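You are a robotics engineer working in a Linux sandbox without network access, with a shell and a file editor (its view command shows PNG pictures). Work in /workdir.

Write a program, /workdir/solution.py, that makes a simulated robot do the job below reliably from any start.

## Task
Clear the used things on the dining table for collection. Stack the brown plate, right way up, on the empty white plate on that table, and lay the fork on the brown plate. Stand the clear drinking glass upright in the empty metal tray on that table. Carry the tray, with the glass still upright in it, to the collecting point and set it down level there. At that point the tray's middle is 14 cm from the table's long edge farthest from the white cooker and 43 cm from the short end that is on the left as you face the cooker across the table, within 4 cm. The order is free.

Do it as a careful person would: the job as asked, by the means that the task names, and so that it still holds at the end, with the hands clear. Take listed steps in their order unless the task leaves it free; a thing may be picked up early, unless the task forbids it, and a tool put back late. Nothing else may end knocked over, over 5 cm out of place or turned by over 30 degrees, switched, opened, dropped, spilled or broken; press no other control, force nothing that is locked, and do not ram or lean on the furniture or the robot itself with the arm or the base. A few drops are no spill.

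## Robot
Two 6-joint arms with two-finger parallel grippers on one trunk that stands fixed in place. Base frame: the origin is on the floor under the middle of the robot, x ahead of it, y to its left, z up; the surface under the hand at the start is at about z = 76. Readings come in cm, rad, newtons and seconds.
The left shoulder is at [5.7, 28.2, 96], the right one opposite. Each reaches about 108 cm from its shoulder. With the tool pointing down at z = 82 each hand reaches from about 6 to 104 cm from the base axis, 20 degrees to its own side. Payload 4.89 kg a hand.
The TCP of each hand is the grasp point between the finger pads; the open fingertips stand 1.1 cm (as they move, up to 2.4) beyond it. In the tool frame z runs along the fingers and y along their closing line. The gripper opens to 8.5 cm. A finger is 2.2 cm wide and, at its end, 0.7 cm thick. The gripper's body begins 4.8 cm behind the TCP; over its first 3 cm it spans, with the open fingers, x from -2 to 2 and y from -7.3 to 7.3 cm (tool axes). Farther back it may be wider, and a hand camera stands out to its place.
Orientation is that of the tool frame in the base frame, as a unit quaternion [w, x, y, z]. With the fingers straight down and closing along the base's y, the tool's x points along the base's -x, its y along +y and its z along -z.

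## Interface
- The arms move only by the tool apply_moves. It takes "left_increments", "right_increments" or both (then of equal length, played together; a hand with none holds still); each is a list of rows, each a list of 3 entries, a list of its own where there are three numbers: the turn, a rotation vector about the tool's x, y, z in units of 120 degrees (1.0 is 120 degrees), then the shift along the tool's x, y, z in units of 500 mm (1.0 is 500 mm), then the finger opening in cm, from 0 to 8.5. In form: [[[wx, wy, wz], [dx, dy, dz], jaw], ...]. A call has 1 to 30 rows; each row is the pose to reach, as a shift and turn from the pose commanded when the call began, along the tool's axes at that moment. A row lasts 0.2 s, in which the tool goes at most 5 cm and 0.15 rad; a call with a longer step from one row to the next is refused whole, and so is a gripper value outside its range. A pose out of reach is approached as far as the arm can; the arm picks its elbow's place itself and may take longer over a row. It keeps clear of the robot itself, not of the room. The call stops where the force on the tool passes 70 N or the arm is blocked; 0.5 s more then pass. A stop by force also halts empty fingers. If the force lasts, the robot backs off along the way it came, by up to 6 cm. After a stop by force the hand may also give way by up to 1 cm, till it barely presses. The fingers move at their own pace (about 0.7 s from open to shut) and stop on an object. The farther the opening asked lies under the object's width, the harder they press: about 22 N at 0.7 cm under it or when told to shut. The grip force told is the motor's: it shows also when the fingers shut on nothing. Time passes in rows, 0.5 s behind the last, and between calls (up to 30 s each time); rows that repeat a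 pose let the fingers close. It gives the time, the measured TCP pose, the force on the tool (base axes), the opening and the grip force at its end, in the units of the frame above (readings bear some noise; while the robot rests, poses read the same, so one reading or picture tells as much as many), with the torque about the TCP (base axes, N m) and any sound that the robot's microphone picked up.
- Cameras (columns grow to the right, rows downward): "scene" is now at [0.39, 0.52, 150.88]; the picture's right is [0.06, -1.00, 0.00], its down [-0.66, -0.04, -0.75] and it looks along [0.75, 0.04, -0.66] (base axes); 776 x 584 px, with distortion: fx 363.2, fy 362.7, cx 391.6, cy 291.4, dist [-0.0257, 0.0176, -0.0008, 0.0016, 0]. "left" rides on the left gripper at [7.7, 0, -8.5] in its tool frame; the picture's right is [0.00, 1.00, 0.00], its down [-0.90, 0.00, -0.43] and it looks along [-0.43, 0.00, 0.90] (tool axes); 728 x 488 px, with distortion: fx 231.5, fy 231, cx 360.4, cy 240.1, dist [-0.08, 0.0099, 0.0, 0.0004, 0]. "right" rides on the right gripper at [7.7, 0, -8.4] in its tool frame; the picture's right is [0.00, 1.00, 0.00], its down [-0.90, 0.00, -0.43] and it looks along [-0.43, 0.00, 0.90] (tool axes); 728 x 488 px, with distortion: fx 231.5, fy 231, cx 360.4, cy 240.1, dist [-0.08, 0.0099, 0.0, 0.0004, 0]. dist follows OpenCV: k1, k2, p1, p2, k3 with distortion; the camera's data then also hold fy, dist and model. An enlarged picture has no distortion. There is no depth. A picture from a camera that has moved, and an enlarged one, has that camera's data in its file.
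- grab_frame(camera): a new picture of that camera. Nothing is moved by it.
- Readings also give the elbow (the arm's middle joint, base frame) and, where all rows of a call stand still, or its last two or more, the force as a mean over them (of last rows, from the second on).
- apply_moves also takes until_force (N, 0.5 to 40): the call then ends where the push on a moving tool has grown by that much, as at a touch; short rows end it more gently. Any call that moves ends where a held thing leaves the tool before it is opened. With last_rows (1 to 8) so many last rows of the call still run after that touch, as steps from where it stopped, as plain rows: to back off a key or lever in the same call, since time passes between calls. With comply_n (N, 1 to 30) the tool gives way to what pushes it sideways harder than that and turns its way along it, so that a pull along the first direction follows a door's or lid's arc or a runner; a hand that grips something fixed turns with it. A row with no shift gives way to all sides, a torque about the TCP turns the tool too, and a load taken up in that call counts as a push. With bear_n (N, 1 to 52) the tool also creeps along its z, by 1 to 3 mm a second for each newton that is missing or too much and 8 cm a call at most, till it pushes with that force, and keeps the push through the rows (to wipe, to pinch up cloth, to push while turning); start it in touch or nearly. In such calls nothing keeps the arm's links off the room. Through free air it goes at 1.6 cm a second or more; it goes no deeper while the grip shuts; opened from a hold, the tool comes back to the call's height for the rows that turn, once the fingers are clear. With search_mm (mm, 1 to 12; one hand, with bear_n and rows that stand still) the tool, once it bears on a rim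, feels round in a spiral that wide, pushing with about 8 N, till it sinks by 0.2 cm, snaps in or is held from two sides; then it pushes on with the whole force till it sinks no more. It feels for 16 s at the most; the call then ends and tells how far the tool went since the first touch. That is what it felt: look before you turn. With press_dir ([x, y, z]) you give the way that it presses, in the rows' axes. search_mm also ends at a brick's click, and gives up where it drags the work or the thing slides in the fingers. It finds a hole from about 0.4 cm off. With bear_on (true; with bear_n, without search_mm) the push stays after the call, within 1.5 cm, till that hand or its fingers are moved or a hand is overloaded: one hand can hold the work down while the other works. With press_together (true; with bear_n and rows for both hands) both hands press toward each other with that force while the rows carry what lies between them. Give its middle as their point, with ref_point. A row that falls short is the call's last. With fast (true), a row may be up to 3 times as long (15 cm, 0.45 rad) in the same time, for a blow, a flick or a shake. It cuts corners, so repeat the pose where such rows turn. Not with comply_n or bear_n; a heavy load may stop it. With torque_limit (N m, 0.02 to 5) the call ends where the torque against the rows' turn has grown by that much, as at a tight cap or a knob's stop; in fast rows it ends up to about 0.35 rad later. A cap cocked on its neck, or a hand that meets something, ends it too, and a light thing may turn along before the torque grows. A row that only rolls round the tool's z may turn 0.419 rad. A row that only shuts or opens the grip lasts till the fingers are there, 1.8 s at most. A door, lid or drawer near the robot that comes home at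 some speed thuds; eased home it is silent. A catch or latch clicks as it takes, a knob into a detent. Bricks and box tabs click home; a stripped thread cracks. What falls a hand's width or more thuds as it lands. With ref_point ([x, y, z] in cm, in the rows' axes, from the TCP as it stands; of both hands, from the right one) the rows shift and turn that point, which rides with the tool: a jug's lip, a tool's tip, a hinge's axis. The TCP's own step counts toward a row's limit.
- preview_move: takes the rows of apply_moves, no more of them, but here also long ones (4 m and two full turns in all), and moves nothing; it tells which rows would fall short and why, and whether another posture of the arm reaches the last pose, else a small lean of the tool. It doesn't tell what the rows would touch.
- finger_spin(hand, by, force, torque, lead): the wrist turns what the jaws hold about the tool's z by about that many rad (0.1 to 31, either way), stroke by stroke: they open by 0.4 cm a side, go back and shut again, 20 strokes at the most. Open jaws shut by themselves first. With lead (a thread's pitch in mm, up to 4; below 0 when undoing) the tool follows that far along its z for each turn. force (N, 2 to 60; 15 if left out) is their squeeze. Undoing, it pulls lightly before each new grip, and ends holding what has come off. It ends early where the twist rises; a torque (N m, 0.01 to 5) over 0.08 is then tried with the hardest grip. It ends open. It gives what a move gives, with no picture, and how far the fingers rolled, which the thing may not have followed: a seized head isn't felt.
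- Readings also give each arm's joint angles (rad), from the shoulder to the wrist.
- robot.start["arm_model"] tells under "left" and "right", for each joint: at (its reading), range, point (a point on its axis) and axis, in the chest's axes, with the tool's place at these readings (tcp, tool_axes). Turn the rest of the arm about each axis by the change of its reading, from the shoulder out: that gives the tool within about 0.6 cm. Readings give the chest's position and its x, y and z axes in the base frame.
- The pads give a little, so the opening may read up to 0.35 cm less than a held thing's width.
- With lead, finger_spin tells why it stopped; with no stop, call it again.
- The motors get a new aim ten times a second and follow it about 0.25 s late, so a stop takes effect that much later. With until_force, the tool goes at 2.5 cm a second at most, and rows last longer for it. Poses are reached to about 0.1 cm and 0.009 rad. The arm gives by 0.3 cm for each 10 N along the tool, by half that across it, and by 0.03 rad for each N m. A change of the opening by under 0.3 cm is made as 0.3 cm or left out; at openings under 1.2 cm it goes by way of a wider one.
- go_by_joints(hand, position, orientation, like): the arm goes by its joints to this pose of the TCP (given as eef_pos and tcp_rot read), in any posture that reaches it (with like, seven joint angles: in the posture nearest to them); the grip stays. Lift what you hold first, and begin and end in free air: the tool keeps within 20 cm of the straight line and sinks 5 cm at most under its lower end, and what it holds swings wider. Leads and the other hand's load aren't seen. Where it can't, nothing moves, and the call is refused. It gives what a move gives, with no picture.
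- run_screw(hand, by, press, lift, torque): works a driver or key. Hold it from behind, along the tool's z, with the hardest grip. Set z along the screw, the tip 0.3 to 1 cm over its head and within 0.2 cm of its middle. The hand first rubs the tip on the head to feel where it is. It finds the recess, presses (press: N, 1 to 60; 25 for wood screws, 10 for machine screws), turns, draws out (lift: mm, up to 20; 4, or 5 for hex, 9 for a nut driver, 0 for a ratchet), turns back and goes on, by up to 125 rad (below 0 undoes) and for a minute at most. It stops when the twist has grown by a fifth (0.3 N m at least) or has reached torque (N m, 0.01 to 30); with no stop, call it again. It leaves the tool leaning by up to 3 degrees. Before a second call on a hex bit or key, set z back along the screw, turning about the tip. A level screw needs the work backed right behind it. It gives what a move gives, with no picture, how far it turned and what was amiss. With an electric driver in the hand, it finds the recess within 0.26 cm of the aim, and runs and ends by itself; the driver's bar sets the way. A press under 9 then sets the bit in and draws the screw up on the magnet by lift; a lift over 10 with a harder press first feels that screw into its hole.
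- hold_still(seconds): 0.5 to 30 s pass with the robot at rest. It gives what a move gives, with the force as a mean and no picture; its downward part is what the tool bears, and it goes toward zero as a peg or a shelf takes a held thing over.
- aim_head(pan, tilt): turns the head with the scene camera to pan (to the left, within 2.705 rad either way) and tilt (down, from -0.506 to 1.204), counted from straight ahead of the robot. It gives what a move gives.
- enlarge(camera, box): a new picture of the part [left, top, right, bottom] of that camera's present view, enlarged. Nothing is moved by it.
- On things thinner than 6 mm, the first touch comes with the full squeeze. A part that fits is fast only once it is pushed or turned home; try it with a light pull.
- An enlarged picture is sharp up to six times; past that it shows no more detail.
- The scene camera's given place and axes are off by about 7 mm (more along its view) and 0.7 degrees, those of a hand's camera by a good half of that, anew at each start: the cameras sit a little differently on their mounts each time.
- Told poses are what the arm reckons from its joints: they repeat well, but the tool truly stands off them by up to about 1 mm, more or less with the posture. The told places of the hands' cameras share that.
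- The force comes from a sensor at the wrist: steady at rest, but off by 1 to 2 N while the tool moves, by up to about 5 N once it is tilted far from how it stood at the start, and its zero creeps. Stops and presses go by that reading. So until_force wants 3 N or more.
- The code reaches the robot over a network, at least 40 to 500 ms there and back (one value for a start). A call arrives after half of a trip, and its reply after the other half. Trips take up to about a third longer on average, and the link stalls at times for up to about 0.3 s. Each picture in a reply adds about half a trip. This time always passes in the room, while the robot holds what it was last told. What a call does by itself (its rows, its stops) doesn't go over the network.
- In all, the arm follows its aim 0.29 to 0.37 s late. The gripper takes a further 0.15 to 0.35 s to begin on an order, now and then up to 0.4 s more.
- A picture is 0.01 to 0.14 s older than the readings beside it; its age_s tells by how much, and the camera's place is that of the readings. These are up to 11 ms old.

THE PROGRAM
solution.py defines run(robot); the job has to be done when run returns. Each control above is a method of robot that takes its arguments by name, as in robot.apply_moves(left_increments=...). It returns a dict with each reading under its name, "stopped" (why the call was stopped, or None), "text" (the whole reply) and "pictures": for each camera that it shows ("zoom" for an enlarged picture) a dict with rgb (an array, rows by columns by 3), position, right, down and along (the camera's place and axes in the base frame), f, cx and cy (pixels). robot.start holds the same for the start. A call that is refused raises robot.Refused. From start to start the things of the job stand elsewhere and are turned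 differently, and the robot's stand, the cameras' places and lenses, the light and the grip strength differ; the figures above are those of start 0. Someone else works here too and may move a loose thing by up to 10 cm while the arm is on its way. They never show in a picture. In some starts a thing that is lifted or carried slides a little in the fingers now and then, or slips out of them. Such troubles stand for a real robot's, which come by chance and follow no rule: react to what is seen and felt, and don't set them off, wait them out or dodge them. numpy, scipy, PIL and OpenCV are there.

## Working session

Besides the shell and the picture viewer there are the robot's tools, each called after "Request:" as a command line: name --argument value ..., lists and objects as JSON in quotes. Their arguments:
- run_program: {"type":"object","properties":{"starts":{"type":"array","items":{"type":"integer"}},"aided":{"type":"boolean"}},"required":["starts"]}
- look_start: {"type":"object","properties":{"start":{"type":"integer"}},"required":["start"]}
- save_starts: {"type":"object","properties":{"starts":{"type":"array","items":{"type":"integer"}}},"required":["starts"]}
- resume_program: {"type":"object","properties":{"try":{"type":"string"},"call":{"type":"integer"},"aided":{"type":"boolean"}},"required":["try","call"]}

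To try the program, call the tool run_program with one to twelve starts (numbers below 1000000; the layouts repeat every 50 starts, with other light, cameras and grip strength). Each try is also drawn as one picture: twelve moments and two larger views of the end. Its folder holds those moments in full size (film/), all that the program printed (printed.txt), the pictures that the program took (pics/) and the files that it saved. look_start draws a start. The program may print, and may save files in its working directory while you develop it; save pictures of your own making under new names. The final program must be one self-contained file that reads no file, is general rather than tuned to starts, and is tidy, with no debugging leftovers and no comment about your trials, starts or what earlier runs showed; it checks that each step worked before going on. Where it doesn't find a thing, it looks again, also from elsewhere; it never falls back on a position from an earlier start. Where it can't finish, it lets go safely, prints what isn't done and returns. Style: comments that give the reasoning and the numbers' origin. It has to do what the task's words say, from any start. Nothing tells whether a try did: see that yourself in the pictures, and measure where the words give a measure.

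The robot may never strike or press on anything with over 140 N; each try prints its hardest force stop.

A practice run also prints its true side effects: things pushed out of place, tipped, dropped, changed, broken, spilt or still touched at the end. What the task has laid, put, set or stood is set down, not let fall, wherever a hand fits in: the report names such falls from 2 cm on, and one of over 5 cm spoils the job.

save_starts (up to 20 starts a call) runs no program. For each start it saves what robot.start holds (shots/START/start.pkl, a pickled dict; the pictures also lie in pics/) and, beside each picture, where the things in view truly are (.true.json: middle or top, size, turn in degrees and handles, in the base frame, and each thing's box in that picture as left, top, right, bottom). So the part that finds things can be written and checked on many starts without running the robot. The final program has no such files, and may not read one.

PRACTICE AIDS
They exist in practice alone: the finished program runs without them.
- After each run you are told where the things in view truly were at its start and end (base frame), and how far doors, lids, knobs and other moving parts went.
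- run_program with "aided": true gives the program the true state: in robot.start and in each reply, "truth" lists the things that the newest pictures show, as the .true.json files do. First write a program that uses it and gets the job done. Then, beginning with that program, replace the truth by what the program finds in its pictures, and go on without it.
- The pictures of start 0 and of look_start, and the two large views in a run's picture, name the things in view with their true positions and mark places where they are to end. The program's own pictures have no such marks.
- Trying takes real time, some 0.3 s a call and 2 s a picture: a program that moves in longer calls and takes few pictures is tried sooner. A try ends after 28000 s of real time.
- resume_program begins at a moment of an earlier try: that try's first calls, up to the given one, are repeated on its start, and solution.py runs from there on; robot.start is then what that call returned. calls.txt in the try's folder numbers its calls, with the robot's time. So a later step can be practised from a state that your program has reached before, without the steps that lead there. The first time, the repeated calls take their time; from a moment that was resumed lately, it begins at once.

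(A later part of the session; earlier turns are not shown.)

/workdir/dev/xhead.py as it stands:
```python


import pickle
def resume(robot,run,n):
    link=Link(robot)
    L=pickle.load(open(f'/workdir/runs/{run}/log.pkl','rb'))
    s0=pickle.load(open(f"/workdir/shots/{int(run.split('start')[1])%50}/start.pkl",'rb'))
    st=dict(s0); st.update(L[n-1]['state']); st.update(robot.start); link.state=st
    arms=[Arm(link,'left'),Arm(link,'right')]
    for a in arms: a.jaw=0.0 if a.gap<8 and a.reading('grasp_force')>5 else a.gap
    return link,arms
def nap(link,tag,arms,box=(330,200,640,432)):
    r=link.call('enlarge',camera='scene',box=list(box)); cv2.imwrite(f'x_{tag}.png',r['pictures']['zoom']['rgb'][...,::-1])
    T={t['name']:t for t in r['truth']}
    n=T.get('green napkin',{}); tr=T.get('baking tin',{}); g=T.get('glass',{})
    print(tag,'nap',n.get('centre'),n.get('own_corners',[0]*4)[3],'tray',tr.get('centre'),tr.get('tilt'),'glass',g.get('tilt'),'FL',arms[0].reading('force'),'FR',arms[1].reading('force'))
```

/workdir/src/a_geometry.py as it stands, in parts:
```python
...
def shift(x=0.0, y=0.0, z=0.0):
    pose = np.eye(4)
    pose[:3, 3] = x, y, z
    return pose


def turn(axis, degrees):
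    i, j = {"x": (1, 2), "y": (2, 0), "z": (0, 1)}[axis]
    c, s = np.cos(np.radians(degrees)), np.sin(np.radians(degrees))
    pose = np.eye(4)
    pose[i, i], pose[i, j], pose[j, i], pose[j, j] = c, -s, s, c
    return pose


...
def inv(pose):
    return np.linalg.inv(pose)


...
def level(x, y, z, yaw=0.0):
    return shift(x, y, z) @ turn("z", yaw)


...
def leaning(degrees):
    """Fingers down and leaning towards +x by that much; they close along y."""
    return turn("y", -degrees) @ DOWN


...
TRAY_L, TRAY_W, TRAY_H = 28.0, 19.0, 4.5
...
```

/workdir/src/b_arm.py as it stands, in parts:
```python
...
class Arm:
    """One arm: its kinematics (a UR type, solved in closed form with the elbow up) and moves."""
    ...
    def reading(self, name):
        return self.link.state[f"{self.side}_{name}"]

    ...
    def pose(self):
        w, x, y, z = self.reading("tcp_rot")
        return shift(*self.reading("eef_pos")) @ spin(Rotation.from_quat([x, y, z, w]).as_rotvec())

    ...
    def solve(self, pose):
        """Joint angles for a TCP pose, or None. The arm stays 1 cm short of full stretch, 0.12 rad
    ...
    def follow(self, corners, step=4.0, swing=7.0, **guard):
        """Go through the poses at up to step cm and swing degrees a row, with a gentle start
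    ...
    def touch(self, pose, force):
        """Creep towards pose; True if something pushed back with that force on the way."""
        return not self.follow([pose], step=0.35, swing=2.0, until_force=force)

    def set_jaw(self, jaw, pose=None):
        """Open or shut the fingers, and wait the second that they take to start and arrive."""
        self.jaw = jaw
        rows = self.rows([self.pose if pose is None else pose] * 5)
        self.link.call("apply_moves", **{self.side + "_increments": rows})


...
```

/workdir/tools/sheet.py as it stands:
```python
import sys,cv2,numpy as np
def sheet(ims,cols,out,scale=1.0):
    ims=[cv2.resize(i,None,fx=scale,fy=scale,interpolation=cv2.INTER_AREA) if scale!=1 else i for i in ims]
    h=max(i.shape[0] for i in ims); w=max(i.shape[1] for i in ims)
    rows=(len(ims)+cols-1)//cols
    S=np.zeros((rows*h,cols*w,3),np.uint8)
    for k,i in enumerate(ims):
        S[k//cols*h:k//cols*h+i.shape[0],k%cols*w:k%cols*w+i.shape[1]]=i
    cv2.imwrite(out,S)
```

```bash
cd /workdir && cat tools/truth.py; python3 - <<'EOF'
import json,glob,numpy as np
for s in range(50):
    f=glob.glob(f'shots/{s}/pics/*scene*.true.json')[0]; T=json.load(open(f)); T=T if isinstance(T,list) else T['things']
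    T={t['name']:t for t in T}
    n=T.get('green napkin'); t=T['baking tin']
    if n is None: print(s,'none'); continue
    c=np.array(n['own_corners']); a=np.radians(t['yaw']); R=np.array([[np.cos(a),np.sin(a)],[-np.sin(a),np.cos(a)]])
    rel=(c[:,:2]-t['centre'][:2])@R.T
    m=np.minimum(14-abs(rel[:,0]),9.5-abs(rel[:,1]))
    print(s,'yaw',t['yaw'],'tilt',t['tilt'],'z',c[:,2],'top',n['top_z'],'rel3',rel[3].round(1),'inside',m[[0,3]].round(1),'CAUGHT' if c[3,2]>76.3 else '')
EOF
```

```text
import json,pickle,numpy as np
def truth(s):
    T={}
    for c in ['scene','left','right']:
        for t in json.load(open(f'/workdir/shots/{s}/pics/000_{c}.true.json'))['things']:
            T[(t['name'],tuple(t.get('centre',t.get('top'))))]=t
    out={}
    pl=sorted([t for k,t in T.items() if k[0]=='plate'],key=lambda t:t['centre'][0])
    for k,t in T.items(): out[k[0]]=t
    out['brown']=pl[0]; out['white']=pl[-1]
    return out
0 yaw 4.0 tilt 0 z [76.1 76.1 76.1 76.6] top 76.6 rel3 [ -3.1 -11.5] inside [-13.2  -2. ] CAUGHT
1 yaw -176.0 tilt 0 z [76.1 76.1 76.1 76.6] top 76.6 rel3 [-4.4  0. ] inside [-5.7  9.5] CAUGHT
2 yaw -10.0 tilt 0 z [76.1 76.1 76.1 76.6] top 76.6 rel3 [11.8 -4.2] inside [-1.5  2.2] CAUGHT
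3 yaw -166.0 tilt 0 z [76.1 76.1 76.1 76.6] top 76.6 rel3 [ 0.3 11.1] inside [-10.2  -1.6] CAUGHT
4 yaw 171.0 tilt 0 z [76.1 76.1 76.1 76.6] top 76.6 rel3 [-2.4  4.6] inside [-6.8  4.9] CAUGHT
5 yaw -175.0 tilt 0 z [76.  76.1 76.1 76.6] top 76.6 rel3 [-11.8   6.8] inside [1.6 2.2] CAUGHT
6 none
7 yaw 87.0 tilt 0 z [76.  76.1 76.1 76.6] top 76.6 rel3 [ -7.4 -16.8] inside [ 2.5 -7.3] CAUGHT
8 none
9 yaw 81.0 tilt 0 z [76.1 76.1 76.1 76.6] top 76.6 rel3 [ -7.5 -18.7] inside [ 0.1 -9.2] CAUGHT
10 yaw -110.0 tilt 0 z [76.1 76.1 76.1 76.6] top 76.6 rel3 [ 1.6 15.3] inside [ 1.8 -5.8] CAUGHT
11 yaw -9.0 tilt 0 z [76.1 76.1 76.1 76.6] top 76.6 rel3 [10.3 -6. ] inside [-2.8  3.5] CAUGHT
12 yaw -80.0 tilt 0 z [76.1 76.1 76.1 76.6] top 76.6 rel3 [17.8 13.1] inside [-2.3 -3.8] CAUGHT
13 yaw -89.0 tilt 0 z [76.1 76.1 76.1 76.6] top 76.6 rel3 [ 7.4 -2.2] inside [-16.8   6.6] CAUGHT
14 yaw -90.0 tilt 0 z [76.1 76.1 76.1 76.6] top 76.6 rel3 [ 9.8 13.3] inside [-1.2 -3.8] CAUGHT
15 none
16 none
17 yaw 18.0 tilt 0 z [76.1 76.1 76.1 76.6] top 76.6 rel3 [ 5.  -7.7] inside [-4.7  1.8] CAUGHT
18 yaw -93.0 tilt 0 z [76.1 76.1 76.1 76.6] top 76.6 rel3 [13.3 10.1] inside [-4.2 -0.6] CAUGHT
19 yaw -165.0 tilt 0 z [76.  76.1 76.1 76.6] top 76.6 rel3 [-9.5 10.4] inside [-0.4 -0.9] CAUGHT
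20 yaw 12.0 tilt 0 z [76.1 76.1 76.1 76.6] top 76.6 rel3 [  8.2 -12. ] inside [-1.8 -2.5] CAUGHT
21 yaw -176.0 tilt 0 z [76.1 76.1 76.1 76.6] top 76.6 rel3 [0.1 6.4] inside [-10.3   3.1] CAUGHT
22 yaw 99.0 tilt 0 z [76.1 76.1 76.1 76.6] top 76.6 rel3 [-4.9 -0.7] inside [-13.9   8.8] CAUGHT
23 yaw 97.0 tilt 0 z [76.1 76.1 76.1 76.6] top 76.6 rel3 [-6.4 -0.7] inside [-13.9   7.6] CAUGHT
24 yaw 2.0 tilt 0 z [76.1 76.1 76.1 76.6] top 76.6 rel3 [ 10.6 -10.1] inside [-2.3 -0.6] CAUGHT
25 yaw -172.0 tilt 0 z [76.1 76.1 76.1 76.5] top 76.5 rel3 [-5.   8.2] inside [-5.1  1.3] CAUGHT
26 none
27 yaw 163.0 tilt 0 z [76.1 76.1 76.1 76.6] top 76.6 rel3 [-7.   7.4] inside [-7.5  2.1] CAUGHT
28 yaw -173.0 tilt 0 z [76.1 76.1 76.1 76.6] top 76.6 rel3 [2.1 6.9] inside [-12.2   2.6] CAUGHT
29 none
30 yaw -7.0 tilt 0 z [76.1 76.1 76.1 76.6] top 76.6 rel3 [6.4 0.5] inside [-3.1  7.6] CAUGHT
31 yaw 180.0 tilt 0 z [76.1 76.1 76.1 76.6] top 76.6 rel3 [-17.2  11.6] inside [-4.8 -3.2] CAUGHT
32 yaw 179.0 tilt 0 z [76.1 76.1 76.1 76.6] top 76.6 rel3 [-14.6  11.1] inside [-4.7 -1.6] CAUGHT
33 none
34 yaw 174.0 tilt 0 z [76.1 76.1 76.1 76.6] top 76.6 rel3 [-11.    0.4] inside [1.4 3. ] CAUGHT
35 yaw 98.0 tilt 0 z [76.1 76.1 76.1 76.6] top 76.6 rel3 [-7.2 -1.5] inside [-13.1   6.8] CAUGHT
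36 yaw -71.0 tilt 0 z [76.1 76.1 76.1 76.6] top 76.6 rel3 [ 9.7 10.8] inside [-3.2 -1.3] CAUGHT
37 yaw 8.0 tilt 0 z [76.  76.1 76.1 76.3] top 76.3 rel3 [16.3 -3.3] inside [ 6.2 -2.3] 
38 yaw -90.0 tilt 0 z [76.1 76.1 76.1 76.6] top 76.6 rel3 [ 9.8 13.3] inside [-1.2 -3.8] CAUGHT
39 yaw 85.0 tilt 0 z [76.1 76.1 76.1 76.6] top 76.6 rel3 [-5.1 -2.2] inside [-12.    7.3] CAUGHT
40 none
41 yaw 76.0 tilt 0 z [76.1 76.1 76.1 76.6] top 76.6 rel3 [ -4.9 -10.9] inside [-2.2 -1.4] CAUGHT
42 yaw -6.0 tilt 0 z [76.1 76.1 76.1 76.6] top 76.6 rel3 [12.4 -6. ] inside [-1.6  1.6] CAUGHT
43 yaw -161.0 tilt 0 z [76.1 76.1 76.1 76.6] top 76.6 rel3 [-7.2  4.6] inside [-2.3  4.9] CAUGHT
44 yaw -90.0 tilt 0 z [76.1 76.1 76.1 76.6] top 76.6 rel3 [ 9.8 13.3] inside [-1.2 -3.8] CAUGHT
45 yaw -23.0 tilt 0 z [76.1 76.1 76.1 76.6] top 76.6 rel3 [ 4.6 -6.2] inside [-8.6  3.3] CAUGHT
46 yaw -90.0 tilt 0 z [76.1 76.1 76.1 76.6] top 76.6 rel3 [ 9.8 13.3] inside [-1.2 -3.8] CAUGHT
47 yaw -18.0 tilt 0 z [76.1 76.1 76.1 76.6] top 76.6 rel3 [13.7 -4.7] inside [-5.1  0.3] CAUGHT
48 yaw -100.0 tilt 0 z [76.  76.1 76.1 76.6] top 76.6 rel3 [ 1.9 13.9] inside [ 0.3 -4.4] CAUGHT
49 yaw -176.0 tilt 0 z [76.1 76.1 76.1 76.6] top 76.6 rel3 [0.2 5.1] inside [-10.3   4.4] CAUGHT
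```

```bash
cd /workdir && cat > dev/x3.py <<'EOF'
def run(robot):
    link,arms=resume(robot,'010_start11',8); L,R=arms
    tray=level(66.1,-27.3,76,-9)
    A=R
    grip=turn('z',270)@shift(0.3-9.5,0,TRAY_H-0.8)@leaning(8)@turn('z',90)
    tcp=tray@grip
    for flip in (0,180):
        print(A.solve(tcp@turn('z',flip)))
    if abs(A.solve(tcp)[5])>1.6: grip=grip@turn('z',180); tcp=tray@grip
    A.jaw=3.2
    A.follow([shift(z=12)@tcp,tcp@shift(z=-5)]); A.follow([tcp],step=0.7,until_force=6); A.set_jaw(0)
    nap(link,'a0',arms)
    def at(pull,tilt,up=0.6): return tray@shift(0,-8.6+pull,up)@turn('x',tilt)@shift(0,8.6,0)@grip
    for tilt in (TILT,):
        A.follow([at(0,0)],step=0.5)
        A.follow([at(2*s,tilt*s) for s in np.linspace(0,1,10)[1:]],step=2,swing=5)
        nap(link,f't{tilt}',arms)
        for pull in (4,6,8,10,12):
            A.follow([at(pull,tilt)],step=0.8); nap(link,f't{tilt}p{pull:02d}',arms)
        A.follow([at(12,tilt,2)]+[at(12*s,tilt*s,2) for s in np.linspace(1,0,10)[1:]],step=2,swing=5)
        nap(link,f'u{tilt}',arms)
        A.touch(at(0,0,-1),4)
        nap(link,f'v{tilt}',arms)
TILT=45
EOF
cat src/a_geometry.py src/b_arm.py dev/xhead.py dev/x3.py > solution.py
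```

```text
(no output)
```

Request:
resume_program --try "010_start11" --call 8 --aided true

```text
start 11: the program ran to its end; ended at 50 s after 21 calls; force stops 0; side effects: napkin was pushed out of place; baking tin is still touched; picture: runs/013_start11/film.png
truly, at the start (base frame, cm): plate middle [60.0, 16.0, 77.4], turned -90.0 degrees; plate middle [86.0, 26.0, 77.4], turned -90.0 degrees; fork middle [66.5, -3.2, 76.4], turned -152.0 degrees; glass middle [88.2, 7.6, 80.7], turned -82.0 degrees; baking tin middle [66.1, -27.3, 78.3], turned -9.0 degrees; dinner place top [65.0, 30.0, 76.0], turned -90.0 degrees; mug middle [85.8, 42.5, 80.6], turned -60.0 degrees; green napkin middle [65.2, -48.1, 76.1], its own corners [[51.3, -37.4, 76.1], [54.2, -61.2, 76.1], [78.2, -58.5, 76.1], [75.3, -34.8, 76.6]], 100% lying open
truly, at the end (base frame, cm): plate middle [60.0, 16.0, 77.4], turned -90.0 degrees; plate middle [86.0, 26.0, 77.4], turned -90.0 degrees; fork middle [66.5, -3.2, 76.4], turned -152.0 degrees; glass middle [88.2, 7.6, 80.7], turned -82.0 degrees; baking tin middle [66.2, -27.4, 78.3], turned -9.0 degrees; dinner place top [65.0, 30.0, 76.0], turned -90.0 degrees; green napkin middle [69.9, -39.1, 76.1], its own corners [[53.6, -32.9, 76.1], [63.2, -54.8, 76.1], [85.4, -45.2, 76.1], [75.7, -23.5, 76.8]], 100% lying open; milk jug middle [106.1, -30.1, 83.5], turned -120.0 degrees; bread roll middle [107.9, -9.3, 79.1]; bowl middle [94.0, -50.0, 79.1], turned -90.0 degrees; bread roll middle [107.9, -0.2, 79.1]; mug middle [85.8, 42.5, 80.6], turned -60.0 degrees; wicker basket middle [108.0, 0.0, 82.5], turned -90.0 degrees
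[ 0.21246206  0.66877238  1.59891076  2.216965    1.70094135 -2.76874523]
[0.21246206 0.66877238 1.59891076 2.216965   1.70094135 0.37284742]
a0 nap [65.2, -48.1, 76.1] [75.3, -34.8, 76.6] tray [66.1, -27.3, 78.3] 0 glass 0 FL [0.8, -0.2, 0.9] FR [-0.3, -0.7, 1.5]
t45 nap [65.7, -47.1, 76.1] [74.7, -34.5, 78.2] tray [65.8, -29.4, 84.3] 44 glass 0 FL [1.2, -0.1, 0.7] FR [0.3, 1.3, -1.4]
t45p04 nap [66.7, -45.7, 76.1] [75.0, -32.5, 78.3] tray [66.2, -27.5, 84.3] 45 glass 0 FL [0.8, -0.4, 0.8] FR [0.3, 0.4, -1.3]
t45p06 nap [67.6, -44.1, 76.1] [75.2, -30.4, 78.2] tray [66.5, -25.5, 84.2] 45 glass 0 FL [0.8, -0.1, 0.6] FR [0.2, 0.9, -1.3]
t45p08 nap [68.3, -42.6, 76.1] [75.3, -28.6, 78.2] tray [66.8, -23.6, 84.2] 45 glass 0 FL [0.9, -0.2, 0.6] FR [-0.3, 0.0, -1.0]
t45p10 nap [69.1, -40.9, 76.1] [75.2, -26.4, 78.1] tray [67.0, -21.4, 84.2] 45 glass 0 FL [1.0, -0.4, 0.8] FR [0.5, 1.2, -0.7]
t45p12 nap [69.9, -39.1, 76.1] [75.6, -24.5, 78.1] tray [67.4, -19.6, 84.2] 45 glass 0 FL [0.9, -0.3, 0.5] FR [0.1, 0.4, -0.9]
u45 nap [69.9, -39.1, 76.1] [75.2, -25.1, 78.6] tray [66.1, -27.4, 80.3] 0 glass 0 FL [0.8, -0.3, 0.6] FR [-0.2, -0.2, -1.7]
v45 nap [69.9, -39.1, 76.1] [75.7, -23.5, 76.8] tray [66.2, -27.4, 78.4] 0 glass 0 FL [0.4, -0.1, 0.2] FR [0.4, -0.2, -1.5]
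```

```bash
cd /workdir && sed -i 's/^TILT=45/TILT=75/' dev/x3.py && cat src/a_geometry.py src/b_arm.py dev/xhead.py dev/x3.py > solution.py
```

```text
(no output)
```

Request:
resume_program --try "010_start11" --call 8 --aided true

```text
start 11: the program ran to its end; ended at 52 s after 21 calls; force stops 0; side effects: napkin was pushed out of place; baking tin is still touched; picture: runs/014_start11/film.png
truly, at the start (base frame, cm): plate middle [60.0, 16.0, 77.4], turned -90.0 degrees; plate middle [86.0, 26.0, 77.4], turned -90.0 degrees; fork middle [66.5, -3.2, 76.4], turned -152.0 degrees; glass middle [88.2, 7.6, 80.7], turned -82.0 degrees; baking tin middle [66.1, -27.3, 78.3], turned -9.0 degrees; dinner place top [65.0, 30.0, 76.0], turned -90.0 degrees; mug middle [85.8, 42.5, 80.6], turned -60.0 degrees; green napkin middle [65.2, -48.1, 76.1], its own corners [[51.3, -37.4, 76.1], [54.2, -61.2, 76.1], [78.2, -58.5, 76.1], [75.3, -34.8, 76.6]], 100% lying open
truly, at the end (base frame, cm): plate middle [60.0, 16.0, 77.4], turned -90.0 degrees; plate middle [86.0, 26.0, 77.4], turned -90.0 degrees; fork middle [66.5, -3.2, 76.4], turned -152.0 degrees; glass middle [88.2, 7.6, 80.7], turned -82.0 degrees; baking tin middle [66.2, -27.5, 78.4], turned -9.0 degrees; dinner place top [65.0, 30.0, 76.0], turned -90.0 degrees; green napkin middle [69.3, -38.9, 76.1], its own corners [[52.6, -34.0, 76.1], [63.8, -55.0, 76.1], [85.2, -43.8, 76.1], [73.9, -23.0, 77.1]], 100% lying open; milk jug middle [106.1, -30.1, 83.5], turned -120.0 degrees; bread roll middle [107.9, -9.3, 79.1]; bowl middle [94.0, -50.0, 79.1], turned -90.0 degrees; bread roll middle [107.9, -0.2, 79.1]; mug middle [85.8, 42.5, 80.6], turned -60.0 degrees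; wicker basket middle [108.0, 0.0, 82.5], turned -90.0 degrees
[ 0.21246206  0.66877238  1.59891076  2.216965    1.70094135 -2.76874523]
[0.21246206 0.66877238 1.59891076 2.216965   1.70094135 0.37284742]
a0 nap [65.2, -48.1, 76.1] [75.3, -34.8, 76.6] tray [66.2, -27.3, 78.3] 0 glass 0 FL [0.6, -0.3, 0.7] FR [-1.1, -0.7, 0.3]
t75 nap [65.8, -46.9, 76.1] [73.8, -35.3, 78.3] tray [65.1, -33.8, 85.6] 74 glass 0 FL [0.9, -0.4, 0.6] FR [-0.2, 1.8, -0.6]
t75p04 nap [66.6, -45.4, 76.1] [73.5, -32.9, 78.3] tray [65.4, -31.7, 85.4] 75 glass 0 FL [0.5, -0.2, 0.3] FR [-0.2, 1.3, -0.4]
t75p06 nap [67.2, -44.0, 76.1] [73.3, -31.0, 78.3] tray [65.7, -29.8, 85.4] 75 glass 0 FL [0.6, -0.1, 0.5] FR [-0.3, 1.2, -0.8]
t75p08 nap [67.9, -42.3, 76.1] [73.4, -28.9, 78.4] tray [66.0, -27.8, 85.5] 74 glass 0 FL [0.5, 0.0, 0.4] FR [-0.4, 0.7, -0.6]
t75p10 nap [68.6, -40.8, 76.1] [73.6, -27.1, 78.4] tray [66.5, -26.0, 85.4] 74 glass 0 FL [0.4, 0.0, 0.3] FR [-0.6, 0.9, -0.5]
t75p12 nap [69.3, -38.9, 76.1] [73.5, -24.9, 78.3] tray [66.6, -23.8, 85.4] 75 glass 0 FL [0.5, 0.1, 0.4] FR [-0.3, 1.7, -0.9]
u75 nap [69.3, -38.9, 76.1] [73.6, -24.2, 78.4] tray [66.2, -27.4, 80.2] 0 glass 0 FL [0.6, -0.2, 0.6] FR [0.0, -0.3, -2.0]
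v75 nap [69.3, -38.9, 76.1] [73.9, -23.0, 77.1] tray [66.2, -27.5, 78.4] 1 glass 0 FL [0.7, -0.3, 0.5] FR [-0.1, -0.5, -0.4]
```

```bash
cd /workdir && python3 - <<'EOF'
import sys,glob; sys.path.insert(0,'tools')
from sheet import *
sheet([cv2.imread(f'runs/014_start11/x_{t}.png') for t in ('t75','t75p12','u75','v75')],2,'view/a.png',1)
EOF
```

```text
(no output)
```

View /workdir/view/a.png

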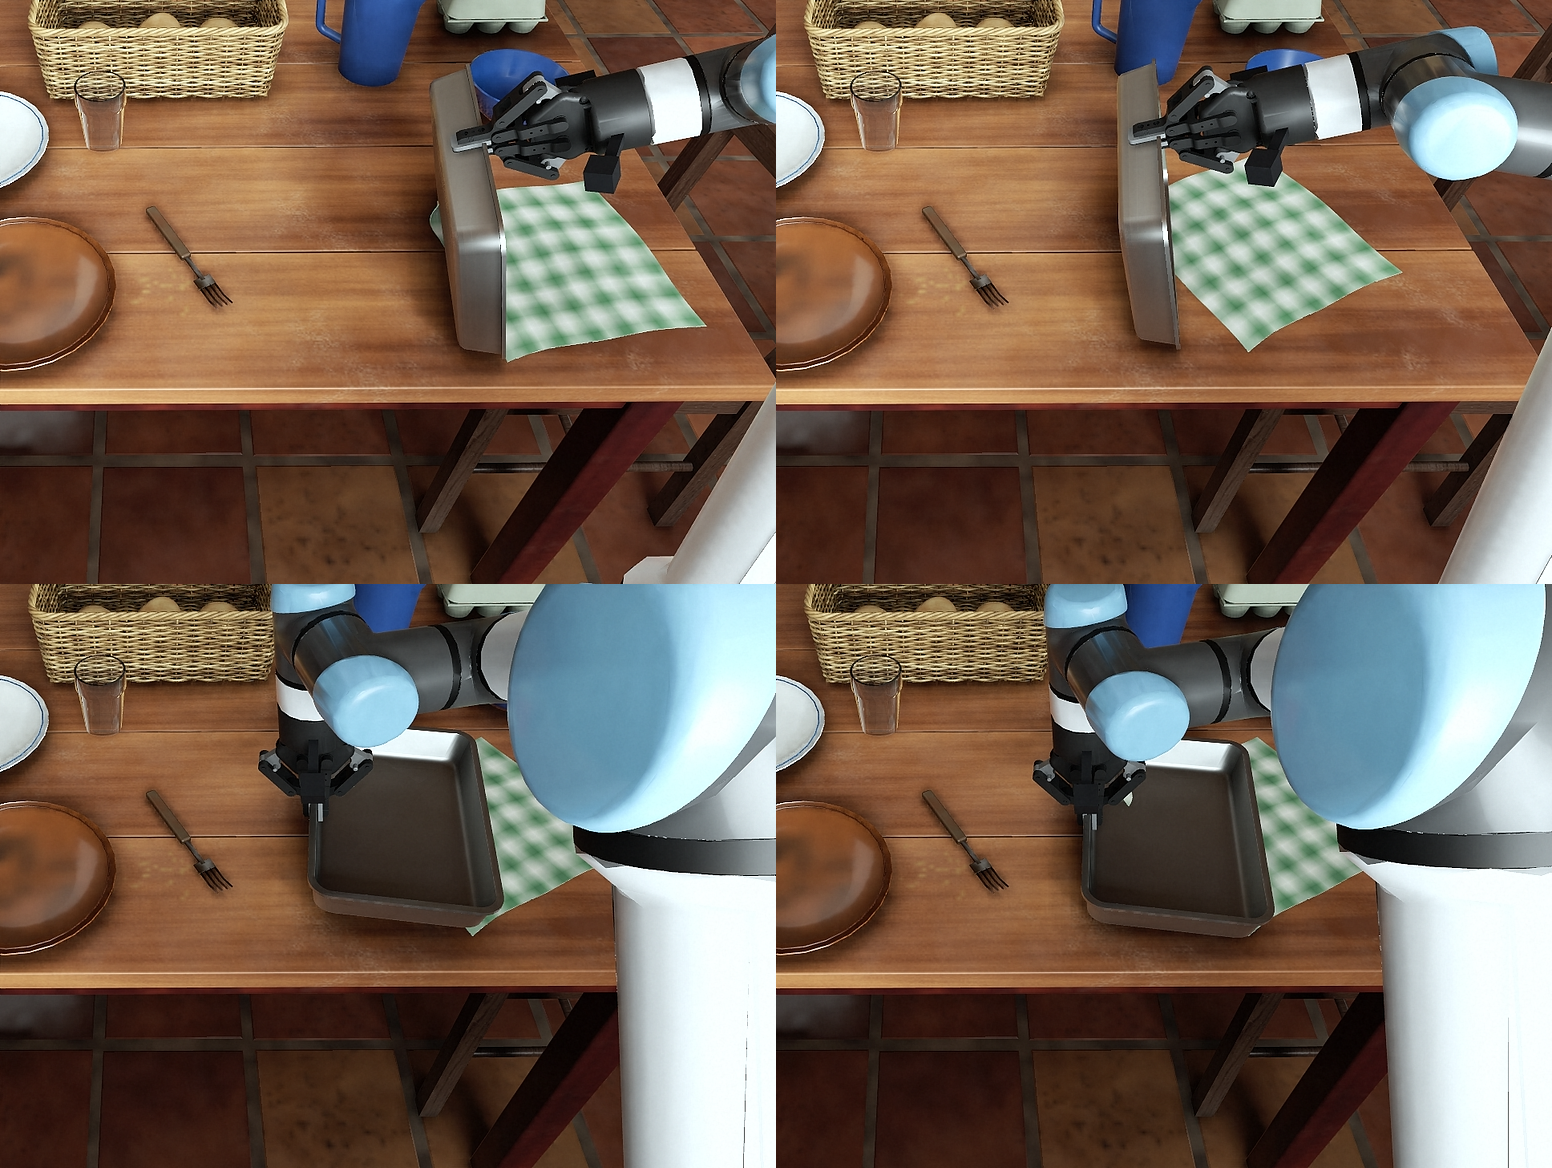

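```bash
cd /workdir && cat > dev/x3.py <<'EOF'
def run(robot):
    link,arms=resume(robot,'010_start11',8); L,R=arms
    tray=level(66.1,-27.3,76,-9)
    A=R
    grip=turn('z',270)@shift(0.3-9.5,0,TRAY_H-0.8)@leaning(8)@turn('z',-90)
    tcp=tray@grip
    A.jaw=3.2
    A.follow([shift(z=12)@tcp,tcp@shift(z=-5)]); A.follow([tcp],step=0.7,until_force=6); A.set_jaw(0)
    def at(pull,tilt,up=UP): return tray@shift(0,-9+pull,up)@turn('x',tilt)@shift(0,9,0)@grip
    A.follow([at(0,0)],step=0.5)
    A.follow([at(3,0)],step=0.8); nap(link,f't00',arms)
    for tilt in (30,50,70,85):
        A.follow([at(3+tilt/30,tilt)],step=2,swing=5)
        nap(link,f't{tilt}',arms)
    for pull in (7,9,11):
        A.follow([at(pull,tilt)],step=0.8); nap(link,f't{tilt}p{pull:02d}',arms)
    for up in (4,7,10):
        A.follow([at(pull,tilt,up)],step=0.8); nap(link,f't{tilt}u{up:02d}',arms)
UP=2.0
EOF
cat src/a_geometry.py src/b_arm.py dev/xhead.py dev/x3.py > solution.py
python3 - <<'EOF'
s=open('/workdir/dev/xhead.py').read()
s=s.replace("    print(tag,'nap'","""    rel=None
    if n and 'tray' in getattr(link,'x',{}): rel=np.round((inv(link.x['tray']())@np.r_[n['own_corners'][3],1])[:3],1)
    print(tag,'rel',rel,'nap'""")
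open('/workdir/dev/xhead.py','w').write(s)
s=open('/workdir/dev/x3.py').read()
s=s.replace("    A.jaw=3.2\n","    A.jaw=3.2; link.x={'tray':lambda:A.pose@inv(grip)}\n")
open('/workdir/dev/x3.py','w').write(s)
EOF
cat src/a_geometry.py src/b_arm.py dev/xhead.py dev/x3.py > solution.py
```

```text
(no output)
```

Request:
resume_program --try "010_start11" --call 8 --aided true

```text
start 11: the program ran to its end; ended at 56 s after 26 calls; force stops 0; side effects: baking tin tipped; napkin was pushed out of place; baking tin is still touched; picture: runs/015_start11/film.png
truly, at the start (base frame, cm): plate middle [60.0, 16.0, 77.4], turned -90.0 degrees; plate middle [86.0, 26.0, 77.4], turned -90.0 degrees; fork middle [66.5, -3.2, 76.4], turned -152.0 degrees; glass middle [88.2, 7.6, 80.7], turned -82.0 degrees; baking tin middle [66.1, -27.3, 78.3], turned -9.0 degrees; dinner place top [65.0, 30.0, 76.0], turned -90.0 degrees; mug middle [85.8, 42.5, 80.6], turned -60.0 degrees; green napkin middle [65.2, -48.1, 76.1], its own corners [[51.3, -37.4, 76.1], [54.2, -61.2, 76.1], [78.2, -58.5, 76.1], [75.3, -34.8, 76.6]], 100% lying open
truly, at the end (base frame, cm): plate middle [60.0, 16.0, 77.4], turned -90.0 degrees; plate middle [86.0, 26.0, 77.4], turned -90.0 degrees; fork middle [66.5, -3.2, 76.4], turned -152.0 degrees; glass middle [88.2, 7.6, 80.7], turned -82.0 degrees; baking tin middle [66.2, -26.8, 95.2], turned -9.0 degrees; dinner place top [65.0, 30.0, 76.0], turned -90.0 degrees; green napkin middle [70.8, -37.2, 77.4], its own corners [[55.0, -29.7, 76.1], [63.4, -52.1, 76.1], [86.1, -43.7, 76.1], [75.9, -27.3, 86.7]], 100% lying open; mug middle [85.8, 42.5, 80.6], turned -60.0 degrees; bowl middle [94.0, -50.0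, 79.1], turned -90.0 degrees
t00 rel [ 9.7 -8.5  0.7] nap [65.3, -47.6, 76.2] [74.9, -34.3, 78.7] tray [66.6, -24.5, 80.4] 0 glass 0 FL [1.1, -0.4, 1.0] FR [0.1, -1.0, -2.5]
t30 rel [ 9.6 -8.5  0.5] nap [65.8, -46.6, 76.1] [74.9, -33.6, 78.8] tray [66.4, -25.7, 84.5] 30 glass 0 FL [0.9, 0.1, 0.3] FR [0.2, 0.7, -1.9]
t50 rel [ 9.6 -8.5  0.5] nap [66.1, -46.0, 76.1] [74.8, -33.2, 78.7] tray [66.0, -27.6, 86.3] 50 glass 0 FL [0.9, -0.3, 0.3] FR [0.5, 1.2, -1.4]
t70 rel [ 9.7 -8.4  0.5] nap [66.7, -45.0, 76.1] [75.1, -32.7, 78.7] tray [65.8, -30.0, 87.2] 70 glass 0 FL [0.8, -0.2, 0.4] FR [-0.1, 1.9, -0.9]
t85 rel [ 9.6 -8.5  0.5] nap [67.1, -44.2, 76.1] [75.0, -32.4, 78.6] tray [65.4, -31.9, 87.2] 85 glass 0 FL [0.8, -0.1, 0.4] FR [-0.6, 1.5, -0.9]
t85p07 rel [ 9.6 -8.5  0.5] nap [67.6, -43.3, 76.1] [75.2, -31.2, 78.5] tray [65.5, -30.7, 87.1] 84 glass 0 FL [0.6, -0.4, 0.2] FR [-0.9, 1.3, -0.9]
t85p09 rel [ 9.7 -8.4  0.6] nap [68.4, -41.9, 76.1] [75.5, -29.5, 78.6] tray [65.8, -28.8, 87.1] 84 glass 0 FL [1.0, -0.2, 0.1] FR [-0.8, 1.5, -0.9]
t85p11 rel [ 9.6 -8.5  0.6] nap [69.4, -39.7, 76.1] [75.9, -27.2, 78.6] tray [66.3, -26.7, 87.2] 85 glass 0 FL [1.0, -0.3, 0.4] FR [-0.4, 1.5, -0.6]
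t85u04 rel [ 9.6 -8.4  0.5] nap [69.5, -39.7, 76.3] [75.9, -27.4, 80.7] tray [66.2, -26.8, 89.2] 84 glass 0 FL [1.0, -0.1, 0.4] FR [-0.7, 1.6, -1.2]
t85u07 rel [ 9.6 -8.5  0.6] nap [70.0, -38.7, 76.7] [75.7, -27.2, 83.5] tray [66.2, -26.7, 92.1] 85 glass 0 FL [1.0, 0.0, 0.3] FR [-1.0, 1.9, -0.9]
t85u10 rel [ 9.6 -8.4  0.6] nap [70.8, -37.2, 77.4] [75.9, -27.3, 86.7] tray [66.2, -26.8, 95.2] 84 glass 0 FL [1.2, -0.2, 0.0] FR [-0.6, 1.3, -1.4]
```

```bash
cd /workdir && cat > dev/x4.py <<'EOF'
def run(robot):
    link,arms=resume(robot,'010_start11',8); L,R=arms
    tray=level(66.1,-27.3,76,-9)
    A=L
    grip=turn('z',270)@shift(0.3-9.5,0,TRAY_H-0.8)@leaning(8)@turn('z',-90)
    tcp=tray@grip
    A.jaw=3.2; link.x={'tray':lambda:A.pose@inv(grip)}
    A.follow([shift(z=12)@tcp,tcp@shift(z=-5)]); A.follow([tcp],step=0.7,until_force=6); A.set_jaw(0)
    R.jaw=0.0
    pin=level(72,-46,76,80)@leaning(35)@turn('z',0)@shift(z=-2.4)
    for f in (0,90,180,270): print(R.solve(pin@turn('z',f)))
    pin=pin@turn('z',-90)
    R.follow([shift(z=5)@pin])
    print(R.touch(shift(z=-1)@pin,6), R.pose[:3,3], R.reading('force'))
    R.follow([shift(z=-0.5)@R.pose]); print(R.pose[:3,3],R.reading('force'))
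    def at(pull,tilt,up=UP): return tray@shift(0,-9+pull,up)@turn('x',tilt)@shift(0,9,0)@grip
    A.follow([at(0,0)],step=0.5)
    A.follow([at(2.5,0)],step=0.8); nap(link,f't00',arms)
    A.follow([at(3,TILT)],step=2,swing=5)
    for pull in (4,5,6,7,8,9,10,11):
        A.follow([at(pull,TILT)],step=0.8); nap(link,f'p{pull:02d}',arms)
UP=1.2;TILT=35
EOF
cat src/a_geometry.py src/b_arm.py dev/xhead.py dev/x4.py > solution.py
```

```text
(no output)
```

Request:
resume_program --try "010_start11" --call 8 --aided true

```text
start 11: the program ran to its end; ended at 61 s after 27 calls; force stops 0; side effects: napkin was pushed out of place; baking tin is still touched; picture: runs/016_start11/film.png
truly, at the start (base frame, cm): plate middle [60.0, 16.0, 77.4], turned -90.0 degrees; plate middle [86.0, 26.0, 77.4], turned -90.0 degrees; fork middle [66.5, -3.2, 76.4], turned -152.0 degrees; glass middle [88.2, 7.6, 80.7], turned -82.0 degrees; baking tin middle [66.1, -27.3, 78.3], turned -9.0 degrees; dinner place top [65.0, 30.0, 76.0], turned -90.0 degrees; mug middle [85.8, 42.5, 80.6], turned -60.0 degrees; green napkin middle [65.2, -48.1, 76.1], its own corners [[51.3, -37.4, 76.1], [54.2, -61.2, 76.1], [78.2, -58.5, 76.1], [75.3, -34.8, 76.6]], 100% lying open
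truly, at the end (base frame, cm): plate middle [60.0, 16.0, 77.4], turned -90.0 degrees; plate middle [86.0, 26.0, 77.4], turned -90.0 degrees; fork middle [66.5, -3.2, 76.4], turned -152.0 degrees; glass middle [88.2, 7.6, 80.7], turned -82.0 degrees; baking tin middle [67.4, -19.5, 84.2], turned -9.0 degrees; dinner place top [65.0, 30.0, 76.0], turned -90.0 degrees; green napkin middle [68.3, -40.6, 76.1], its own corners [[53.0, -32.2, 76.1], [59.5, -55.2, 76.1], [82.8, -48.7, 76.1], [75.9, -26.6, 78.0]], 100% lying open; bowl middle [94.0, -50.0, 79.1], turned -90.0 degrees; milk jug middle [106.1, -30.1, 83.5], turned -120.0 degrees; bread roll middle [107.9, -9.3, 79.1]; wicker basket middle [108.0, 0.0, 82.5], turned -90.0 degrees; bread roll middle [107.9, -0.2, 79.1]
[-0.49580346  0.71270553  1.66076939  2.15586975  0.99532604 -1.95669948]
[-0.49580346  0.71270553  1.66076939  2.15586975  0.99532604 -0.38590315]
[-0.49580346  0.71270553  1.66076939  2.15586975  0.99532604  1.18489317]
[-0.49580346  0.71270553  1.66076939  2.15586975  0.99532604  2.7556895 ]
False [ 69.47 -47.54  85.87] [0.3, 0.6, 0.7]
[ 69.49 -47.55  85.37] [0.4, 0.6, 1.1]
t00 rel [10.1 -8.2  0.4] nap [65.2, -47.8, 76.1] [75.1, -34.6, 77.6] tray [66.4, -24.9, 79.5] 0 glass 0 FL [0.0, -1.3, -1.9] FR [0.4, 0.9, 1.3]
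p04 rel [ 9.6 -7.7  0.4] nap [65.4, -47.3, 76.1] [74.5, -34.2, 77.9] tray [66.0, -26.7, 82.8] 25 glass 0 FL [0.8, 0.0, -1.6] FR [0.2, 0.8, 1.1]
p05 rel [ 9.4 -7.9  0.4] nap [65.4, -47.4, 76.1] [74.4, -34.2, 77.9] tray [66.0, -26.5, 82.9] 26 glass 0 FL [1.0, -0.4, -3.0] FR [0.3, 0.9, 1.2]
p06 rel [ 9.6 -8.2  0.4] nap [65.4, -47.4, 76.1] [74.4, -34.1, 77.8] tray [65.9, -26.2, 83.0] 27 glass 0 FL [1.0, -0.4, -2.1] FR [0.4, 0.9, 1.1]
p07 rel [ 9.5 -8.3  0.5] nap [65.5, -47.1, 76.1] [74.4, -33.6, 77.8] tray [66.0, -25.7, 83.2] 28 glass 0 FL [0.4, 0.0, -2.1] FR [0.6, 1.0, 1.1]
p08 rel [ 9.5 -8.3  0.4] nap [66.2, -45.5, 76.1] [74.7, -31.8, 77.8] tray [66.2, -24.2, 83.5] 30 glass 0 FL [1.0, -0.8, -1.8] FR [0.1, 0.7, 1.0]
p09 rel [ 9.5 -8.3  0.4] nap [67.6, -42.3, 76.1] [75.4, -28.4, 78.0] tray [66.9, -21.2, 84.2] 35 glass 0 FL [0.3, -0.7, -2.0] FR [0.2, 0.7, 1.0]
p10 rel [ 9.6 -8.3  0.5] nap [68.0, -41.4, 76.1] [75.9, -27.5, 78.0] tray [67.3, -20.5, 84.2] 35 glass 0 FL [0.9, -0.9, -1.5] FR [0.1, 0.5, 1.2]
p11 rel [ 9.6 -8.2  0.5] nap [68.3, -40.6, 76.1] [75.9, -26.6, 78.0] tray [67.4, -19.5, 84.2] 35 glass 0 FL [0.4, -1.2, -2.2] FR [-0.1, 0.9, 1.1]
```

```bash
cd /workdir && python3 - <<'EOF'
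import sys,glob; sys.path.insert(0,'tools')
from sheet import *
sheet([cv2.imread(f'runs/016_start11/x_{t}.png') for t in ('t00','p04')],2,'view/a.png',1)
EOF
ls runs/016_start11/film; cat runs/016_start11/calls.txt | tail -22
```

```text
00_9s.png
01_16s.png
02_23s.png
03_23s.png
04_28s.png
05_35s.png
06_41s.png
07_47s.png
08_52s.png
09_52s.png
10_58s.png
11_61s.png
14 31.6 s apply_moves
15 32.9 s apply_moves
16 35.0 s apply_moves
17 37.4 s apply_moves
18 37.8 s enlarge
19 40.5 s apply_moves
20 42.1 s apply_moves
21 42.5 s enlarge
22 44.2 s apply_moves
23 44.7 s enlarge
24 46.5 s apply_moves
25 47.1 s enlarge
26 49.0 s apply_moves
27 49.6 s enlarge
28 51.7 s apply_moves
29 52.1 s enlarge
30 54.7 s apply_moves
31 55.3 s enlarge
32 57.6 s apply_moves
33 58.0 s enlarge
34 60.1 s apply_moves
35 60.6 s enlarge
```

View /workdir/view/a.png

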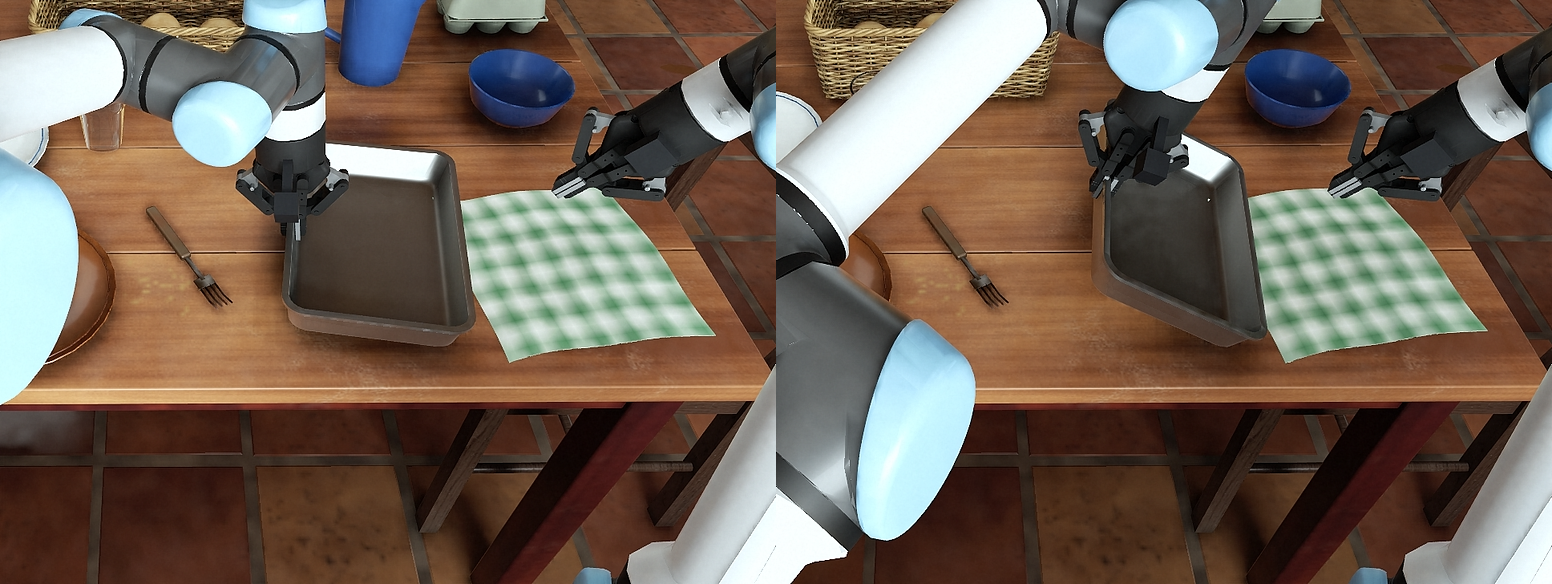

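```bash
cd /workdir && cat >> dev/xhead.py <<'EOF'
_f=Arm.follow
def _follow(self,corners,*a,**k):
    r=_f(self,corners,*a,**k)
    d=np.linalg.norm(self.pose[:3,3]-corners[-1][:3,3])
    if d>0.8 and r: print('MISS',self.side,round(d,1),self.link.state['text'][:400].replace('\n',' | '))
    return r
Arm.follow=_follow
EOF
python3 - <<'EOF'
s=open('/workdir/dev/x4.py').read()
s=s.replace("    A.follow([at(0,0)],step=0.5)\n","    return\n")
open('/workdir/dev/x5.py','w').write(s)
EOF
cat src/a_geometry.py src/b_arm.py dev/xhead.py dev/x5.py > solution.py
```

```text
(no output)
```

Request:
resume_program --try "010_start11" --call 8 --aided true

```text
start 11: the program ran to its end; ended at 33 s after 7 calls; force stops 0; side effects: baking tin is still touched; picture: runs/017_start11/film.png
truly, at the start (base frame, cm): plate middle [60.0, 16.0, 77.4], turned -90.0 degrees; plate middle [86.0, 26.0, 77.4], turned -90.0 degrees; fork middle [66.5, -3.2, 76.4], turned -152.0 degrees; glass middle [88.2, 7.6, 80.7], turned -82.0 degrees; baking tin middle [66.1, -27.3, 78.3], turned -9.0 degrees; dinner place top [65.0, 30.0, 76.0], turned -90.0 degrees; mug middle [85.8, 42.5, 80.6], turned -60.0 degrees; green napkin middle [65.2, -48.1, 76.1], its own corners [[51.3, -37.4, 76.1], [54.2, -61.2, 76.1], [78.2, -58.5, 76.1], [75.3, -34.8, 76.6]], 100% lying open
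truly, at the end (base frame, cm): plate middle [60.0, 16.0, 77.4], turned -90.0 degrees; plate middle [86.0, 26.0, 77.4], turned -90.0 degrees; fork middle [66.5, -3.2, 76.4], turned -152.0 degrees; glass middle [88.2, 7.6, 80.7], turned -82.0 degrees; baking tin middle [66.1, -27.4, 78.3], turned -9.0 degrees; dinner place top [65.0, 30.0, 76.0], turned -90.0 degrees; green napkin middle [65.2, -48.1, 76.1], its own corners [[51.3, -37.4, 76.1], [54.2, -61.2, 76.1], [78.2, -58.5, 76.1], [75.3, -34.8, 76.6]], 100% lying open; bowl middle [94.0, -50.0, 79.1], turned -90.0 degrees; milk jug middle [106.1, -30.1, 83.5], turned -120.0 degrees; bread roll middle [107.9, -9.3, 79.1]; bread roll middle [107.9, -0.2, 79.1]; wicker basket middle [108.0, 0.0, 82.5], turned -90.0 degrees
[-0.49580346  0.71270553  1.66076939  2.15586975  0.99532604 -1.95669948]
[-0.49580346  0.71270553  1.66076939  2.15586975  0.99532604 -0.38590315]
[-0.49580346  0.71270553  1.66076939  2.15586975  0.99532604  1.18489317]
[-0.49580346  0.71270553  1.66076939  2.15586975  0.99532604  2.7556895 ]
MISS right 4.4 clock: 28.3 | left_eef_pos: [67.52, -18.24, 79.72] | left_tcp_rot: [-0.004, 0.079, 0.994, -0.07] | left_force: [0.0, -0.1, -0.5] | left_moment: [0.05, -0.02, -0.06] | left_finger_gap: 0.29 | left_grasp_force: 37.9 | left_joint angles: [0.583, 1.04, 0.0, 0.908, 2.009, 1.443, 0.428] | left_elbow: [36.21, 21.3, 117.5] | right_eef_pos: [69.18, -47.78, 86.5] | right_tcp_rot: [-0.284, 0.911, -0.297, 0.03] | right_force: [-0.
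MISS right 4.8 clock: 30.0 | left_eef_pos: [67.51, -18.24, 79.72] | left_tcp_rot: [-0.004, 0.079, 0.994, -0.07] | left_force: [0.4, -0.4, 0.5] | left_moment: [0.11, 0.01, -0.05] | left_finger_gap: 0.29 | left_grasp_force: 38.5 | left_joint angles: [0.583, 1.04, 0.0, 0.908, 2.009, 1.445, 0.428] | left_elbow: [36.21, 21.3, 117.5] | right_eef_pos: [69.38, -47.7, 86.23] | right_tcp_rot: [-0.284, 0.912, -0.293, 0.028] | right_force: [0.0,
MISS right 9.2 clock: 31.6 | left_eef_pos: [67.51, -18.24, 79.72] | left_tcp_rot: [-0.004, 0.079, 0.994, -0.07] | left_force: [0.3, -0.5, -0.4] | left_moment: [0.12, 0.02, -0.05] | left_finger_gap: 0.29 | left_grasp_force: 38.6 | left_joint angles: [0.583, 1.04, 0.0, 0.908, 2.009, 1.445, 0.428] | left_elbow: [36.21, 21.3, 117.5] | right_eef_pos: [69.55, -47.47, 85.94] | right_tcp_rot: [-0.284, 0.912, -0.293, 0.028] | right_force: [0.
MISS right 9.2 clock: 31.6 | left_eef_pos: [67.51, -18.24, 79.72] | left_tcp_rot: [-0.004, 0.079, 0.994, -0.07] | left_force: [0.3, -0.5, -0.4] | left_moment: [0.12, 0.02, -0.05] | left_finger_gap: 0.29 | left_grasp_force: 38.6 | left_joint angles: [0.583, 1.04, 0.0, 0.908, 2.009, 1.445, 0.428] | left_elbow: [36.21, 21.3, 117.5] | right_eef_pos: [69.55, -47.47, 85.94] | right_tcp_rot: [-0.284, 0.912, -0.293, 0.028] | right_force: [0.
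False [ 69.55 -47.47  85.94] [0.0, 0.7, 0.9]
[ 69.56 -47.5   85.39] [0.5, 0.9, 0.8]
```

```bash
cd /workdir && python3 - <<'EOF'
s=open('/workdir/dev/xhead.py').read()
s=s.replace("self.link.state['text'][:400].replace('\\n',' | ')","self.joints,self.link.state['text'][-260:].replace('\\n',' | ')")
open('/workdir/dev/xhead.py','w').write(s)
s=open('/workdir/dev/x4.py').read()
s=s.replace("pin=pin@turn('z',-90)","pin=pin@turn('z',90)").replace("    for f in (0,90,180,270): print(R.solve(pin@turn('z',f)))\n","    print(R.limits)\n")
open('/workdir/dev/x4.py','w').write(s)
EOF
tail -8 dev/xhead.py; cat src/a_geometry.py src/b_arm.py dev/xhead.py dev/x4.py > solution.py
```

```text
    print(tag,'rel',rel,'nap',n.get('centre'),n.get('own_corners',[0]*4)[3],'tray',tr.get('centre'),tr.get('tilt'),'glass',g.get('tilt'),'FL',arms[0].reading('force'),'FR',arms[1].reading('force'))
_f=Arm.follow
def _follow(self,corners,*a,**k):
    r=_f(self,corners,*a,**k)
    d=np.linalg.norm(self.pose[:3,3]-corners[-1][:3,3])
    if d>0.8 and r: print('MISS',self.side,round(d,1),self.joints,self.link.state['text'][-260:].replace('\n',' | '))
    return r
Arm.follow=_follow
```

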